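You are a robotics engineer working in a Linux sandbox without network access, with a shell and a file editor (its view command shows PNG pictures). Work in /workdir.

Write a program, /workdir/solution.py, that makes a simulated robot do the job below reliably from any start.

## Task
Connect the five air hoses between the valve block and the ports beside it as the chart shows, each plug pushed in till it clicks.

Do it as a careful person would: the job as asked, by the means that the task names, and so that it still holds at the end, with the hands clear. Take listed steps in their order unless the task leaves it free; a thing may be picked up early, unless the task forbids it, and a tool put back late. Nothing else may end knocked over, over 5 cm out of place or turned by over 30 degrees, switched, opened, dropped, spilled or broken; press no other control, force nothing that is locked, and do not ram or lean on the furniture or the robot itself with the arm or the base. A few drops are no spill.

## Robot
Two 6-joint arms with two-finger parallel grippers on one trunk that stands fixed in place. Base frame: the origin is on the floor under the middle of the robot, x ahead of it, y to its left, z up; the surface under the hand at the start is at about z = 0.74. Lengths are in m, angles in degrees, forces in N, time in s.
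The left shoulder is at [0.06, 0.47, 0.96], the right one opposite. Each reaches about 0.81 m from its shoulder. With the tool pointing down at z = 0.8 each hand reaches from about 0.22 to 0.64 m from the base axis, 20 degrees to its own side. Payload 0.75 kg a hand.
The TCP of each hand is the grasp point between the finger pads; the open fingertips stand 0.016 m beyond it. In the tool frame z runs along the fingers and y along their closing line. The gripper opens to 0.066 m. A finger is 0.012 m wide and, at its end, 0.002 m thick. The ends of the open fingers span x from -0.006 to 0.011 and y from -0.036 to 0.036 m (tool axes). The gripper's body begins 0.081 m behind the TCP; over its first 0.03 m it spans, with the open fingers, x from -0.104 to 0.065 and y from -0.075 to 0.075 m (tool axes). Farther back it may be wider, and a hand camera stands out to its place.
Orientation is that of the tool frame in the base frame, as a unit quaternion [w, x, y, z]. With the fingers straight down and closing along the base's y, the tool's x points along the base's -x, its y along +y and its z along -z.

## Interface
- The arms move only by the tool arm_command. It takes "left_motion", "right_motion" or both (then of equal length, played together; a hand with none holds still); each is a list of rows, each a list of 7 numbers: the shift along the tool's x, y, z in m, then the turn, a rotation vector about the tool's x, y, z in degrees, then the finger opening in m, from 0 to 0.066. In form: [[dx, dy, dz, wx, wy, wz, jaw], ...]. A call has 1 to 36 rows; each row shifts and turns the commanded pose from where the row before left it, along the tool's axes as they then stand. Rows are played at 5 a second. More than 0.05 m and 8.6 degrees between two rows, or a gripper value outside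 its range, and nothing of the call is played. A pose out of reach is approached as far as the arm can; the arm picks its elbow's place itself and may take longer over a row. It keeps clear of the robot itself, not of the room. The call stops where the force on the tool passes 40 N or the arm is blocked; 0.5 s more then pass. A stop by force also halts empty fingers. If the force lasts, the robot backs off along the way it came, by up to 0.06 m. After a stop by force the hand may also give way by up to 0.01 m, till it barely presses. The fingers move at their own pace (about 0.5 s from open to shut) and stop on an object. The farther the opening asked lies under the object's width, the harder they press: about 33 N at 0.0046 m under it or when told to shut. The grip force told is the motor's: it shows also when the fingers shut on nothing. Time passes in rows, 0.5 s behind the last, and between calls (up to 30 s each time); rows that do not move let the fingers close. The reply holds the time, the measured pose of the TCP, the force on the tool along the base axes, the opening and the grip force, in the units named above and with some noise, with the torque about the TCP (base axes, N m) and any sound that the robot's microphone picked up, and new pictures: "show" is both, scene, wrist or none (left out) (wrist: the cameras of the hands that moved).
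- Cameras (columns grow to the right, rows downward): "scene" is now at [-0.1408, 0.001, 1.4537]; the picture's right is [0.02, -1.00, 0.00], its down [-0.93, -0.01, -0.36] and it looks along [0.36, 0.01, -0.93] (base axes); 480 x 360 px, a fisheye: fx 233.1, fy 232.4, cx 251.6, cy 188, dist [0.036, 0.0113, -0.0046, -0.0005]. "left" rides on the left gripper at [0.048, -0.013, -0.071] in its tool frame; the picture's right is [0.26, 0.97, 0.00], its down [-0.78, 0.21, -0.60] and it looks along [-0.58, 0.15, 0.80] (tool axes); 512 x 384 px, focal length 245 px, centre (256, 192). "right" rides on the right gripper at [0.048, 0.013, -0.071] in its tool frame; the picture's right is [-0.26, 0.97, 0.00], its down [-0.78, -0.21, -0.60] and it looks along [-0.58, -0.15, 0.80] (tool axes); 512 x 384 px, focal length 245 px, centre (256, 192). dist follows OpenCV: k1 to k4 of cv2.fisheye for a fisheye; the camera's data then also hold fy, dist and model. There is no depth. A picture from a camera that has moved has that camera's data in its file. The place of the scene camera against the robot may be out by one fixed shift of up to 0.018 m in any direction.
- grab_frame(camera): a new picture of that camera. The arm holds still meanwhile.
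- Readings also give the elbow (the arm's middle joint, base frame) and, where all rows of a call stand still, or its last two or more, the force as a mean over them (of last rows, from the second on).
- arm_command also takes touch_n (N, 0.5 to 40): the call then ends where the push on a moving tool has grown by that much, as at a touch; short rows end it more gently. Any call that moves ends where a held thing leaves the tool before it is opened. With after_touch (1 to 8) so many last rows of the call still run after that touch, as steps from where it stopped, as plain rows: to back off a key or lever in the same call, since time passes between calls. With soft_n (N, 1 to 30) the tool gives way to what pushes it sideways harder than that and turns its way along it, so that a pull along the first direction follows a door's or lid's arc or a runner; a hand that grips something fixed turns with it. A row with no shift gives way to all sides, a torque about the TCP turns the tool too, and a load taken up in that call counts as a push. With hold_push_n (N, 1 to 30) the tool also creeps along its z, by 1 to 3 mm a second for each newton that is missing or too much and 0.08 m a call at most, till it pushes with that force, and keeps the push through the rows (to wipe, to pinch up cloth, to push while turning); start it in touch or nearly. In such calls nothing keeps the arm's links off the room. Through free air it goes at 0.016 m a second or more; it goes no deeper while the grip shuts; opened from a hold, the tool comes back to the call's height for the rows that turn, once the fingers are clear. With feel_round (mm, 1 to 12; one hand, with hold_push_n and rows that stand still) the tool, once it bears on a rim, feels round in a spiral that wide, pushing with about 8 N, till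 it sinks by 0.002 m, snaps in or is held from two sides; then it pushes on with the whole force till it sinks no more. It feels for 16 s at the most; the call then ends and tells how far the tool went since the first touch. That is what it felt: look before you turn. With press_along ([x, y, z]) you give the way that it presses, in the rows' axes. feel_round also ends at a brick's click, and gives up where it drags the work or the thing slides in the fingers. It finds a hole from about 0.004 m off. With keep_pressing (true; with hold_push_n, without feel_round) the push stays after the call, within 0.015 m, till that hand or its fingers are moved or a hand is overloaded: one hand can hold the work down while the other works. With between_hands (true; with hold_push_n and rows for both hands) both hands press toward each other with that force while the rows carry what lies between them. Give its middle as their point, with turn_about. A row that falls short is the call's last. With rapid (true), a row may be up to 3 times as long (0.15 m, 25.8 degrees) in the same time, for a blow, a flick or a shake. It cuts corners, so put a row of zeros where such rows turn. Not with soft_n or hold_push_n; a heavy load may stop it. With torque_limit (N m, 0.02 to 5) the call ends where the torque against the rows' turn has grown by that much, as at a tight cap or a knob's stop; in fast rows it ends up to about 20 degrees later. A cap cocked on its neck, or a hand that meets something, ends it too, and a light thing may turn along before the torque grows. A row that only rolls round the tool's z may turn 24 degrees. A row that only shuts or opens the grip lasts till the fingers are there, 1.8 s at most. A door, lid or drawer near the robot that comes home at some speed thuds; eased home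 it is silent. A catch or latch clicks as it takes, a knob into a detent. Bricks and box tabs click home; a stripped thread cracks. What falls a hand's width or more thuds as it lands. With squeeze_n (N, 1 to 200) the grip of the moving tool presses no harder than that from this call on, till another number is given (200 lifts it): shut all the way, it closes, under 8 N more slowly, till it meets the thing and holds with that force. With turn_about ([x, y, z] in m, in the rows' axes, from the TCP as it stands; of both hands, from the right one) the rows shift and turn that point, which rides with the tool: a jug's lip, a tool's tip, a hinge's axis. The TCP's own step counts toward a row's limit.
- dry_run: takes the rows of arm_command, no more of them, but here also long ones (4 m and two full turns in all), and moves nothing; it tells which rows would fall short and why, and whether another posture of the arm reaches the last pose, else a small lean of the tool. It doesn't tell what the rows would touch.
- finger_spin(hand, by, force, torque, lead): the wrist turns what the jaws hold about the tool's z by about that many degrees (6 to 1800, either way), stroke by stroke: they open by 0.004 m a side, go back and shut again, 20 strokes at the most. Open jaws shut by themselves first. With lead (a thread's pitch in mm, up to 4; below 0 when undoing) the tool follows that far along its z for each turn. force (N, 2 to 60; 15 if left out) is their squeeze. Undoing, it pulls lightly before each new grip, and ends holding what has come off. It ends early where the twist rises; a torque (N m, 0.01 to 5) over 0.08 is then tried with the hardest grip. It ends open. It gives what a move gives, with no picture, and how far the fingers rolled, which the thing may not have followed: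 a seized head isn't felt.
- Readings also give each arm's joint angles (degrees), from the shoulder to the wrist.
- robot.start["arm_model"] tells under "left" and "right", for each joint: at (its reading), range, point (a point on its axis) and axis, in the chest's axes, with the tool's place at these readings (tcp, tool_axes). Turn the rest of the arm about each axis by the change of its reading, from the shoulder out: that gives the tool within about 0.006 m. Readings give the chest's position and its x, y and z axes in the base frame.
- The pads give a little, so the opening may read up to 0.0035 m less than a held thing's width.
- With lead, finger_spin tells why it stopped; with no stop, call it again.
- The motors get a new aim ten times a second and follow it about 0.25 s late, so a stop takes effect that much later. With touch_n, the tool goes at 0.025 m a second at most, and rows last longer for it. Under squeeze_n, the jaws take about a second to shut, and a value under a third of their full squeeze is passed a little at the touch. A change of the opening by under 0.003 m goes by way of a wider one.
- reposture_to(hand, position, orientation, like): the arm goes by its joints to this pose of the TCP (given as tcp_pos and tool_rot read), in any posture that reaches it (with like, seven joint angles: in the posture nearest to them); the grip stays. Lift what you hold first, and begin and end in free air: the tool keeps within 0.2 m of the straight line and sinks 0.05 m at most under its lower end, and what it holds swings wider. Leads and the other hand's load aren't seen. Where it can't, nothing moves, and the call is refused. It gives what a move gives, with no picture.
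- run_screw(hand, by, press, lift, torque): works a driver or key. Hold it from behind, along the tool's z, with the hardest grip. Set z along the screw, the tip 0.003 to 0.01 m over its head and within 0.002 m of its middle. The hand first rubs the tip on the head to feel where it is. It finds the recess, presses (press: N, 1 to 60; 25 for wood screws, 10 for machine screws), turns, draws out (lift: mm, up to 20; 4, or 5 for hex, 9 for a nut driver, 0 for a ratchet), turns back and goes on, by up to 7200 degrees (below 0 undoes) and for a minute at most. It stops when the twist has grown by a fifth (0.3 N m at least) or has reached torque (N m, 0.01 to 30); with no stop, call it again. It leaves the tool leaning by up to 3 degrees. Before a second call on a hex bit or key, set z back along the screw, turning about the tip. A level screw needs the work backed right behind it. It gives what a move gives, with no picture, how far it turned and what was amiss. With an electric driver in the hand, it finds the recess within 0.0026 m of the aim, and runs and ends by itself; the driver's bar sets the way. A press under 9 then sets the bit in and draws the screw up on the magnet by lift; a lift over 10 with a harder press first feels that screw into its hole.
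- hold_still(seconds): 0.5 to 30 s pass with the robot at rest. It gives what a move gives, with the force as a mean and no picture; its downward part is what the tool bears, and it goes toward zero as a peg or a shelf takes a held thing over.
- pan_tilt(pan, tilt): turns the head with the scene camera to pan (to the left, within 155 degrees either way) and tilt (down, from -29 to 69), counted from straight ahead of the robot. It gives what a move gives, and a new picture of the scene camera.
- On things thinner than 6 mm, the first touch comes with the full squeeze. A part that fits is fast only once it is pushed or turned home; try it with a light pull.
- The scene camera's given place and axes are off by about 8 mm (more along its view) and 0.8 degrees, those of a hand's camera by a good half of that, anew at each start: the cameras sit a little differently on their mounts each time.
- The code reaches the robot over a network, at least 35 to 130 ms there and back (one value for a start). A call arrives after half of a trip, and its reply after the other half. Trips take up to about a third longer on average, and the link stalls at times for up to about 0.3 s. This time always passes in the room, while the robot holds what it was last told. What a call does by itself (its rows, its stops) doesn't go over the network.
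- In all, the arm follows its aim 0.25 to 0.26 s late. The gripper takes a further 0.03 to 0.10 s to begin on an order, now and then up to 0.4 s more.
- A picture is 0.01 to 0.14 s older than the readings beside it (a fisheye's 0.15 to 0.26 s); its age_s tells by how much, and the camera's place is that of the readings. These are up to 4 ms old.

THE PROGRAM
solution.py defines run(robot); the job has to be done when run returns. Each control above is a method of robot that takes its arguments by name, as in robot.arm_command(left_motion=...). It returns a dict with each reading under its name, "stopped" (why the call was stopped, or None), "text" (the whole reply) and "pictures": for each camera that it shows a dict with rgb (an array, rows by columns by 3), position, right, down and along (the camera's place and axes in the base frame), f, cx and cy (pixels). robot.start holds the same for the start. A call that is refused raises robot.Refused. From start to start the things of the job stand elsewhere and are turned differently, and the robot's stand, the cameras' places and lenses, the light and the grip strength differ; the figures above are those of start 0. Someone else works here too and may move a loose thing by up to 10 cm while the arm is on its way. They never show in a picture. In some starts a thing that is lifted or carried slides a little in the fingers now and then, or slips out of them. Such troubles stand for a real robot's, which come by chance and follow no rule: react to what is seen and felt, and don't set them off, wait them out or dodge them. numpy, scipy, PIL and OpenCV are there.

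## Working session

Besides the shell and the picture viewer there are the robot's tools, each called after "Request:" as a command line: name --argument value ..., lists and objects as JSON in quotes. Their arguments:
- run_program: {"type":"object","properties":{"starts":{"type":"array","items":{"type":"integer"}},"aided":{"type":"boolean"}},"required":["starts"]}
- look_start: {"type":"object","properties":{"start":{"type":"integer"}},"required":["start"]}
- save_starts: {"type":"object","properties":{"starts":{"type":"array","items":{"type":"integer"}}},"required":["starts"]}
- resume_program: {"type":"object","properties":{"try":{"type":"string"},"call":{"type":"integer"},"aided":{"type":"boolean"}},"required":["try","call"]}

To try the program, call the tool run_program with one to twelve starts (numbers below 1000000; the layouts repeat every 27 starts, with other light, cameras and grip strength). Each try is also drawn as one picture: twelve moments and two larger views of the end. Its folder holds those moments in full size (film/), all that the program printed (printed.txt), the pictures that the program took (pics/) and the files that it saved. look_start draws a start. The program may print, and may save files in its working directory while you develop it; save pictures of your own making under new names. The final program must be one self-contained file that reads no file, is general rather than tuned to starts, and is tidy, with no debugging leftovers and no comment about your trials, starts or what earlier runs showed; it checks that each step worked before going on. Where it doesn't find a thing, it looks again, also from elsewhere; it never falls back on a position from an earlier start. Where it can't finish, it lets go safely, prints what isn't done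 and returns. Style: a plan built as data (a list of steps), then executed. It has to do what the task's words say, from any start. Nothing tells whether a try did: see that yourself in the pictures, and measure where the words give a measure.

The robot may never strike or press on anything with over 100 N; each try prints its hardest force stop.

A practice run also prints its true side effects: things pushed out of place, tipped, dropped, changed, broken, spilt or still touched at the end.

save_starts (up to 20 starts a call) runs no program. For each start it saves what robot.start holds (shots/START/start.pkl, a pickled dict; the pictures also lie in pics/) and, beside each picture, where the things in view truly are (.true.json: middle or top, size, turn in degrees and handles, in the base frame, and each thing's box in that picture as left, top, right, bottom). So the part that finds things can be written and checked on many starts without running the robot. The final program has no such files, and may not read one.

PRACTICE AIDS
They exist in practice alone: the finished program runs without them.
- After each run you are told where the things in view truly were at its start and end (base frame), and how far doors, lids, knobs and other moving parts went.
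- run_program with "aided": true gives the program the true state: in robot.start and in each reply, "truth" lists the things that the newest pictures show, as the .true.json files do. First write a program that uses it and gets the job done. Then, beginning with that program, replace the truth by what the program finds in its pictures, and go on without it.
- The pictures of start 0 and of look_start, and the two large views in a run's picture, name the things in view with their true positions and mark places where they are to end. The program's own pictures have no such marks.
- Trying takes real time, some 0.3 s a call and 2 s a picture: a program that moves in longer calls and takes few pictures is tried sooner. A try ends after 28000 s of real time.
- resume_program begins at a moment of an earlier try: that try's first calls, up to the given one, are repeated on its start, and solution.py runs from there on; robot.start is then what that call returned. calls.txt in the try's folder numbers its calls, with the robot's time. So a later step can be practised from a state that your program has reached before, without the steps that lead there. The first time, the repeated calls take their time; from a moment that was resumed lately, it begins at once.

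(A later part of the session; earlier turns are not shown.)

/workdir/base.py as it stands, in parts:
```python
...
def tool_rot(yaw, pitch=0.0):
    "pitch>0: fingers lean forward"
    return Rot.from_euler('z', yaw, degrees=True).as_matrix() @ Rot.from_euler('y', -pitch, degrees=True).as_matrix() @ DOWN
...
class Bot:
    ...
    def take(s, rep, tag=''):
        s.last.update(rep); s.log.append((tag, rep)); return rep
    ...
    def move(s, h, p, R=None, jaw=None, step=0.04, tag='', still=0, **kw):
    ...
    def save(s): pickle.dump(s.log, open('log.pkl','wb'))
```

View /workdir/v/a.png

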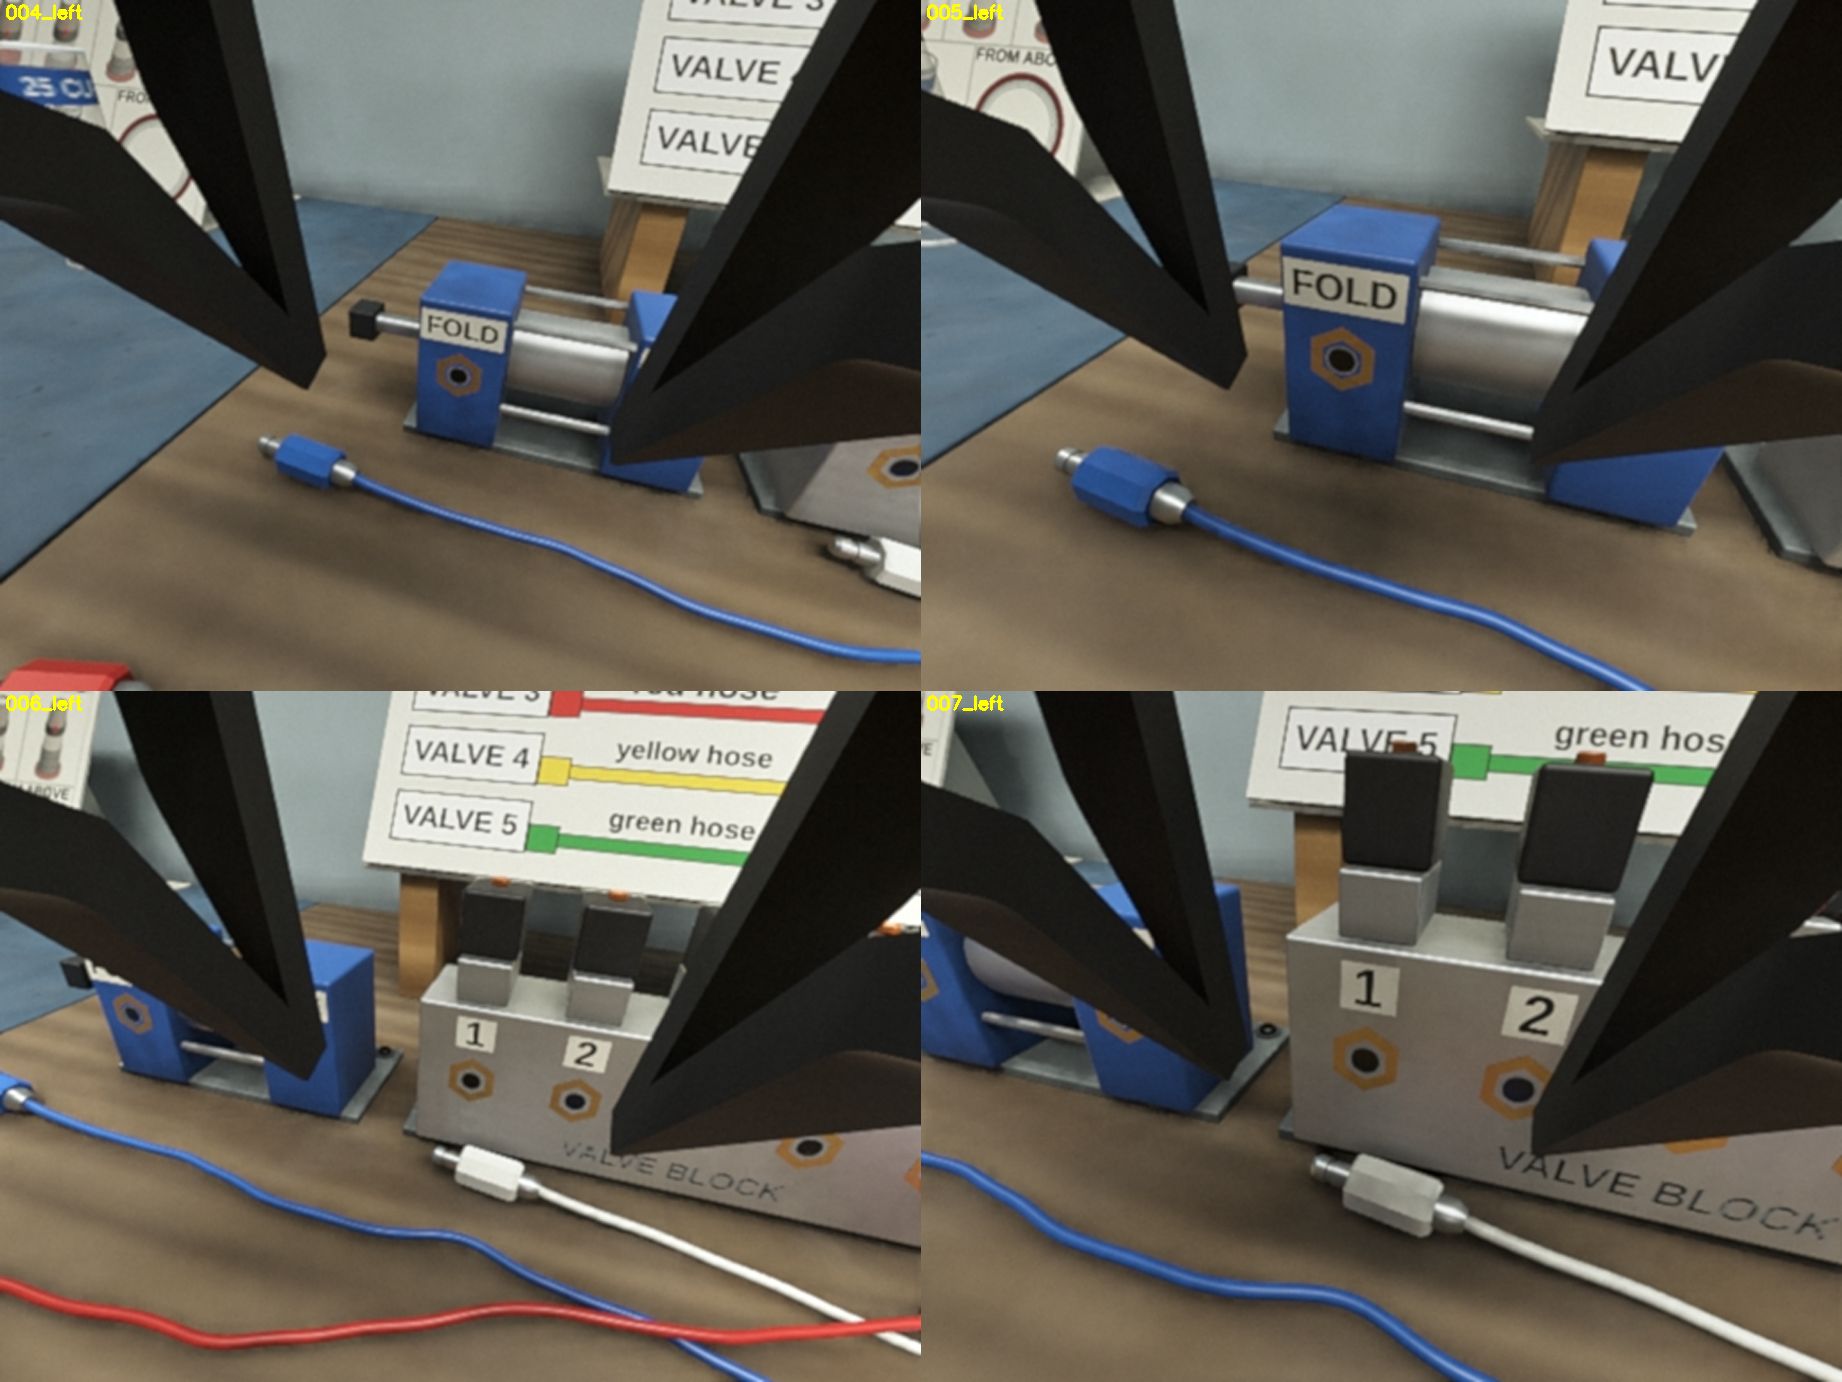

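View /workdir/v/b.png

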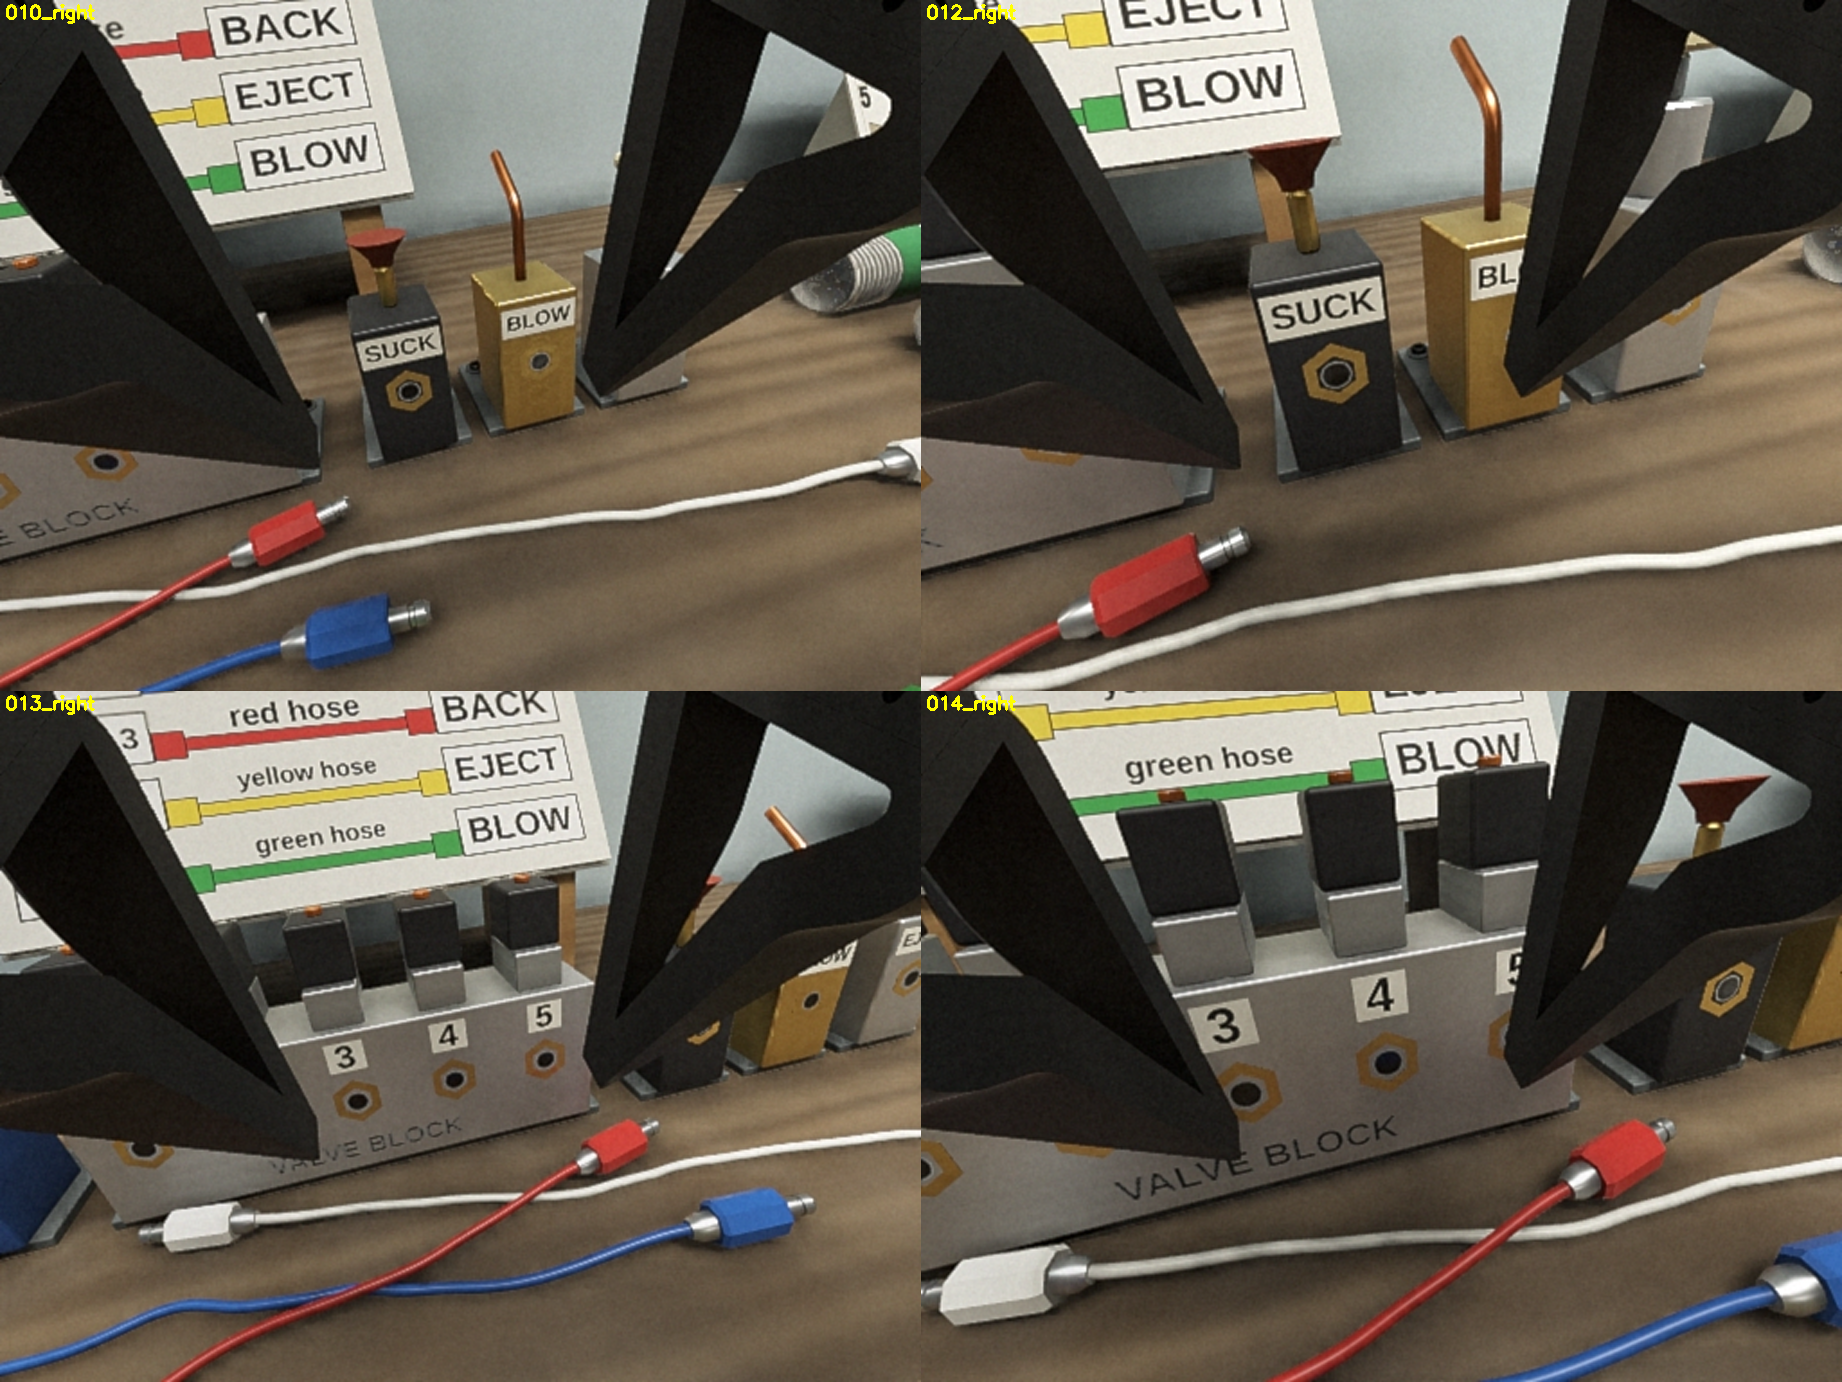

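View /workdir/runs/004_start0/film.png

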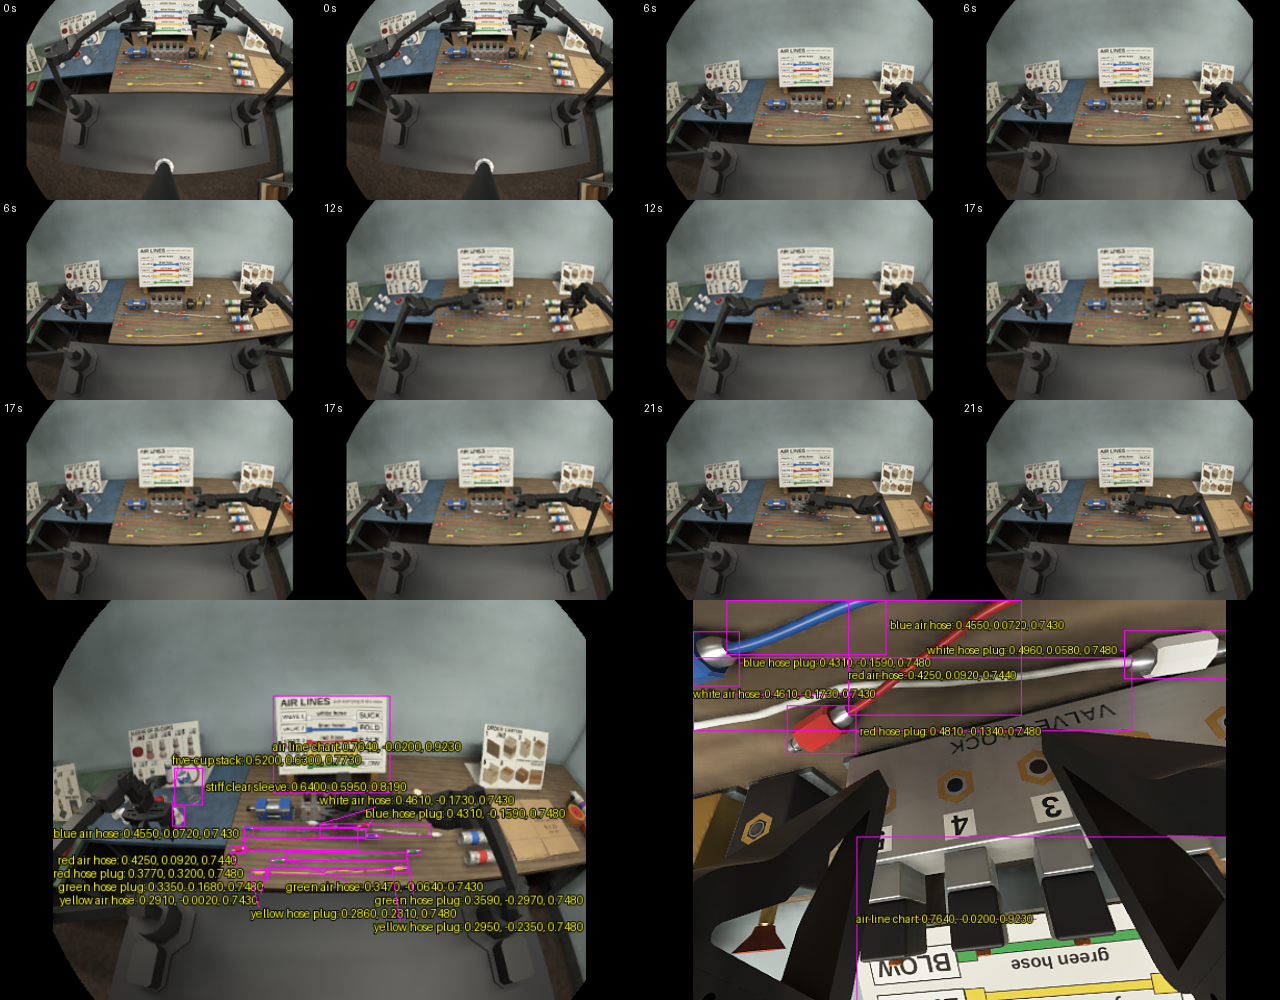

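```bash
cd /workdir; python3 - <<'E'
import json,glob,collections,numpy as np,pickle
for s in range(27):
    T={}
    for f in glob.glob(f'/workdir/shots/{s}/pics/*.true.json'):
        for t in json.load(open(f))['things']: T[(t['name'],tuple(t['centre']))]=t
    ch=[t for t in T.values() if 'chart' in t['name']]
    o=f"{s:2d} "+(f"{ch[0]['centre']} {ch[0]['yaw']}" if ch else '-')
    o=o.ljust(34)
    for c in ['white','blue','red','green','yellow']:
        ps=sorted([t for t in T.values() if t['name']==c+' hose plug'],key=lambda t:-t['centre'][1])
        o+=' '+c[0]+' '+' '.join(f"{t['centre'][0]*100:.0f},{t['centre'][1]*100:.0f},{(t['yaw']+90)%180-90:.0f}"+('' if abs(t['centre'][2]-.748)<.0015 else f"z{t['centre'][2]}") for t in ps)
    print(o)
    if ch and s<5: print(ch)
for s in range(27):
    d=pickle.load(open(f'shots/{s}/start.pkl','rb'))
    print(s,d['left_tcp_pos'],d['right_tcp_pos'],[ (p['f'],p['cx'],p['cy']) for p in d['pictures'].values()], d['chest position'])
E
```

```text
 0 -                               w 50,6,-8 43,-40,-8 b 48,30,-7 43,-16,-4 r 38,32,13 48,-13,15 g 34,17,3 36,-30,3 y 29,23,1 30,-24,1
 1 -                               w 49,32,0 49,-14,-1 b 50,39,-2 48,-7,10 r 41,30,5 45,-17,5 g 43,17,13z0.752 42,-30,-7 y 29,41,0 29,-6,0
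 2 -                               w 48,10,1 48,-36,1 b 55,11,-4 52,-35,-4 r 42,19,-1 41,-28,-1 g 39,-1,-7 33,-48,-7 y 34,11,-1 33,-36,-1
 3 [0.713, 0.069, 0.923] -100.0    w 42,23,-1 41,-24,-1 b 46,20,4 49,-26,4 r 34,28,0 34,-19,8 g 31,17,5 36,-29,1 y 29,25,-2 28,-21,-2
[{'name': 'air line chart', 'centre': [0.713, 0.069, 0.923], 'size': [0.42, 0.193, 0.365], 'yaw': -100.0, 'tilt': 0, 'foot_top_z': [0.74, 1.105], 'box': [43, 238, 304, 384]}]
 4 -                               w 46,7,-2 40,-40,-8 b 47,32,-1 46,-15,-1 r 42,23,1 47,-23,21 g 33,27,7 38,-19,7 y 28,30,-1 28,-17,-1
 5 [0.713, -0.051, 0.923] -100.0   w 50,4,-18 36,-41,-17 b 48,20,-10 44,-25,-22 r 39,25,-1 38,-22,-1 g 34,15,4 37,-31,4 y 28,25,0 28,-21,0
 6 -                               w 49,16,-12 33,-27,-45 b 42,30,3 44,-16,5 r 36,10,1 35,-36,-1 g 32,7,-6 41,-38,2 y 30,31,-1 30,-16,-1
 7 -                               w 48,4,1 49,-42,2 b 52,22,-5 46,-24,-14 r 37,10,-6 38,-36,-7 g 44,17,-2 34,-27,-15 y 28,7,4 31,-40,4
 8 -                               w 47,16,-2 46,-31,-2 b 46,31,-1 45,-15,-1 r 42,32,-6 37,-14,-6 g 42,16,0 42,-30,0 y 30,15,2 31,-31,2
 9 -                               w 50,19,-4 47,-28,-4 b 50,33,-4 46,-14,-4 r 34,10,13 40,-36,6 g 32,13,-3 29,-33,-4 y 42,27,-15 25,-16,-38
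10 -                               w 42,7,4 45,-39,4 b 48,20,0 48,-26,0 r 37,26,9 33,-19,-12 g 26,12,38 38,-32,7 y 33,25,-2 29,-22,-4
11 -                               w 41,5,2 50,-41,11 b 47,28,-4 44,-19,-9 r 50,16,0 34,-28,-22 g 34,2,7 41,-44,8 y 34,15,12 43,-30,15
12 -                               w 49,3,-9 43,-44,-5 b 51,22,-10 40,-23,-22 r 47,11,-4 49,-36,8 g 34,3,-5 30,-43,-5 y 31,18,-3 28,-28,-3
13 [0.741, -0.144, 0.923] -71.0    w 42,26,0 36,-20,-23 b 48,15,2 49,-32,1 r 36,24,2 38,-23,3 g 47,5,-5 37,-40,-14 y 28,26,1 29,-20,1
14 -                               w 39,18,-3 36,-28,-4 b 48,30,-1 47,-16,-1 r 46,16,-8 41,-30,-8 g 34,17,-6 29,-30,-6 y 34,32,-8 28,-14,-8
15 -                               w 48,18,-12 42,-28,-8 b 44,27,-14 47,-18,-7 r 39,30,-5 35,-17,-5 g 39,19,-2 38,-28,-2 y 35,33,-6 30,-13,-6
16 -                               w 46,16,-24 45,-29,-1 b 49,26,-4 48,-20,-1 r 34,32,5 38,-15,5 g 32,20,6 37,-26,6 y 30,31,-4 26,-16,-4
17 -                               w 50,19,-6 45,-28,-5 b 50,40,-4 49,-6,2 r 46,29,1 34,-15,-34 g 38,33,-4 31,-12,-21 y 26,42,2 28,-5,2
18 [0.732, 0.012, 0.923] -87.0     w 50,21,-1 50,-26,-1 b 46,14,2 r 38,24,-2 36,-22,-2 g 32,13,-1 31,-34,-1 y 31,25,-5 28,-21,-5
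19 [0.708, 0.104, 0.923] -89.0     w 48,7,-14 36,-38,-15 b 46,28,1 47,-19,1 r 39,26,-5 34,-20,-6 g 36,14,-25 29,-31,-5 y 33,26,-8 30,-20,0
20 [0.732, -0.1, 0.923] -99.0      w 50,4,-20 39,-41,-14 b 40,21,11 49,-24,4 r 40,11,4 43,-36,7 g 32,8,2 32,-39,1 y 35,16,-11 27,-30,-11
21 -                               w 42,16,7 48,-31,6 b 47,27,0 49,-19,8 r 36,26,-2 32,-20,-27 g 33,15,5 37,-31,4 y 31,30,0 31,-16,-2
22 -                               w 50,7,-12 40,-38,-12 b 47,15,-15 47,-31,-1 r 47,27,1 48,-19,-1 g 42,21,0 40,-26,-11 y 28,29,2 29,-18,2
23 [0.719, 0.094, 0.923] -80.0     w 49,26,-6 45,-20,-3 b 42,36,8 48,-10,13 r 37,32,-1 35,-14,-16 g 32,17,10 40,-29,9 y 30,25,-5 26,-22,-5
24 -                               w 45,2,3 53,-44,5 b 47,17,1 48,-30,7 r 39,20,5 43,-26,5 g 39,6,6 36,-41,-4 y 34,8,-7 42,-37,-1
25 -                               w 46,15,-19 39,-31,-2 b 50,37,-7 44,-9,-8 r 44,34,-6 35,-11,2 g 39,27,0 42,-18,-5 y 30,33,-1 30,-14,-1
26 [0.707, 0.096, 0.923] -94.0     w 42,18,8 48,-28,8 b 45,32,3 48,-14,3 r 39,31,-1 38,-16,-1 g 34,20,5 38,-26,5 y 27,26,0 27,-21,0
0 [0.3355, 0.1102, 1.051] [0.3113, -0.1671, 1.1102] [(233.1, 251.6, 188.0), (245.2, 256.0, 192.0), (245.2, 256.0, 192.0)] [0.0001, 0.0001, 0.9601]
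1 [0.3291, 0.2572, 1.1199] [0.3507, -0.0369, 1.0163] [(233.1, 251.6, 188.0), (245.2, 256.0, 192.0), (245.2, 256.0, 192.0)] [0.0, -0.0001, 0.96]
2 [0.3496, 0.0426, 1.0163] [0.4083, -0.3745, 1.063] [(233.1, 251.6, 188.0), (245.2, 256.0, 192.0), (245.2, 256.0, 192.0)] [-0.0001, -0.0001, 0.9599]
3 [0.329, 0.1275, 1.0175] [0.3188, -0.1517, 1.0623] [(233.1, 251.6, 188.0), (245.2, 256.0, 192.0), (245.2, 256.0, 192.0)] [-0.0001, -0.0001, 0.96]
4 [0.3349, 0.111, 1.0173] [0.3286, -0.1281, 1.0171] [(233.1, 251.6, 188.0), (245.2, 256.0, 192.0), (245.2, 256.0, 192.0)] [0.0001, 0.0001, 0.9598]
5 [0.3353, 0.1098, 1.017] [0.3059, -0.1756, 1.0954] [(233.1, 251.6, 188.0), (245.2, 256.0, 192.0), (245.2, 256.0, 192.0)] [-0.0001, 0.0001, 0.9602]
6 [0.2774, 0.08, 1.0755] [0.3318, -0.1201, 1.0535] [(233.1, 251.6, 188.0), (245.2, 256.0, 192.0), (245.2, 256.0, 192.0)] [-0.0, 0.0001, 0.9599]
7 [0.3457, 0.068, 1.0165] [0.338, -0.2455, 1.1051] [(233.1, 251.6, 188.0), (245.2, 256.0, 192.0), (245.2, 256.0, 192.0)] [-0.0001, -0.0001, 0.9599]
8 [0.3259, 0.1365, 1.0181] [0.3129, -0.1634, 1.0959] [(233.1, 251.6, 188.0), (245.2, 256.0, 192.0), (245.2, 256.0, 192.0)] [0.0, 0.0001, 0.9601]
9 [0.322, 0.1436, 1.0181] [0.3047, -0.1794, 1.1163] [(233.1, 251.6, 188.0), (245.2, 256.0, 192.0), (245.2, 256.0, 192.0)] [0.0001, -0.0, 0.9601]
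10 [0.3404, 0.0925, 1.0173] [0.3209, -0.1464, 1.0179] [(233.1, 251.6, 188.0), (245.2, 256.0, 192.0), (245.2, 256.0, 192.0)] [0.0, -0.0, 0.96]
11 [0.3387, 0.0982, 1.0172] [0.3459, -0.2347, 1.0856] [(233.1, 251.6, 188.0), (245.2, 256.0, 192.0), (245.2, 256.0, 192.0)] [-0.0002, -0.0001, 0.9601]
12 [0.2871, 0.0218, 1.0795] [0.3441, -0.2375, 1.0894] [(233.1, 251.6, 188.0), (245.2, 256.0, 192.0), (245.2, 256.0, 192.0)] [-0.0001, -0.0, 0.9599]
13 [0.2772, 0.0803, 1.0822] [0.3615, -0.2075, 1.0184] [(233.1, 251.6, 188.0), (245.2, 256.0, 192.0), (245.2, 256.0, 192.0)] [-0.0001, 0.0002, 0.9602]
14 [0.2611, 0.124, 1.072] [0.2778, -0.0759, 1.0713] [(233.1, 251.6, 188.0), (245.2, 256.0, 192.0), (245.2, 256.0, 192.0)] [0.0, 0.0001, 0.9599]
15 [0.3233, 0.142, 1.0176] [0.2668, -0.11, 1.0817] [(233.1, 251.6, 188.0), (245.2, 256.0, 192.0), (245.2, 256.0, 192.0)] [-0.0, -0.0, 0.9601]
16 [0.3084, 0.1731, 1.0901] [0.3378, -0.0981, 1.0175] [(233.1, 251.6, 188.0), (245.2, 256.0, 192.0), (245.2, 256.0, 192.0)] [0.0, -0.0001, 0.9602]
17 [0.2954, 0.1951, 1.1212] [0.2783, -0.0764, 1.0561] [(233.1, 251.6, 188.0), (245.2, 256.0, 192.0), (245.2, 256.0, 192.0)] [-0.0002, 0.0, 0.9599]
18 [0.3734, 0.1865, 1.0177] [0.2685, -0.1061, 1.0913] [(233.1, 251.6, 188.0), (245.2, 256.0, 192.0), (245.2, 256.0, 192.0)] [0.0001, 0.0001, 0.9599]
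19 [0.3324, 0.1178, 1.0179] [0.306, -0.1766, 1.0797] [(233.1, 251.6, 188.0), (245.2, 256.0, 192.0), (245.2, 256.0, 192.0)] [-0.0, 0.0002, 0.9599]
20 [0.3516, 0.0209, 1.0163] [0.283, -0.2115, 1.1419] [(233.1, 251.6, 188.0), (245.2, 256.0, 192.0), (245.2, 256.0, 192.0)] [0.0002, 0.0002, 0.9602]
21 [0.3262, 0.1352, 1.0408] [0.3128, -0.1631, 1.0496] [(233.1, 251.6, 188.0), (245.2, 256.0, 192.0), (245.2, 256.0, 192.0)] [-0.0001, 0.0, 0.9599]
22 [0.3197, 0.1506, 1.0598] [0.3275, -0.1284, 1.0175] [(233.1, 251.6, 188.0), (245.2, 256.0, 192.0), (245.2, 256.0, 192.0)] [-0.0001, 0.0002, 0.96]
23 [0.4421, 0.3147, 1.018] [0.2865, -0.0353, 1.068] [(233.1, 251.6, 188.0), (245.2, 256.0, 192.0), (245.2, 256.0, 192.0)] [0.0001, -0.0001, 0.9599]
24 [0.3417, 0.0862, 1.017] [0.4045, -0.3064, 1.0436] [(233.1, 251.6, 188.0), (245.2, 256.0, 192.0), (245.2, 256.0, 192.0)] [-0.0002, 0.0, 0.9602]
25 [0.3496, 0.2283, 1.0805] [0.2808, -0.0666, 1.0879] [(233.1, 251.6, 188.0), (245.2, 256.0, 192.0), (245.2, 256.0, 192.0)] [0.0001, 0.0, 0.9599]
26 [0.3143, 0.1615, 1.0898] [0.3424, -0.08, 1.0166] [(233.1, 251.6, 188.0), (245.2, 256.0, 192.0), (245.2, 256.0, 192.0)] [-0.0001, -0.0001, 0.9599]
```

```bash
cd /workdir; cat base.py > solution.py; cat >> solution.py <<'E'
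def run(robot):
    b=Bot(robot)
    import io,contextlib
    try:
      with contextlib.redirect_stdout(open('out.txt','w')):
        b.move('left',[0.25,0.45,1.0],tool_rot(0))
        b.move('right',[0.25,-0.45,1.0],tool_rot(0))
        r=b.take(robot.pan_tilt(pan=0,tilt=48),'scene')
        for h,s in (('left',1),('right',-1)):
            b.move(h,[0.33,0.2*s,1.0],tool_rot(0,0),show='wrist',tag='top')
            b.move(h,[0.38,0.18*s,0.86],tool_rot(-12*s,50),show='wrist',tag='front')
            b.move(h,[0.40,0.02*s,0.86],tool_rot(-12*s,50),jaw=0.016,show='wrist',tag='front')
            b.move(h,[0.25,0.45*s,1.0],tool_rot(0))
    finally: b.save()
E
```

```text
(no output)
```

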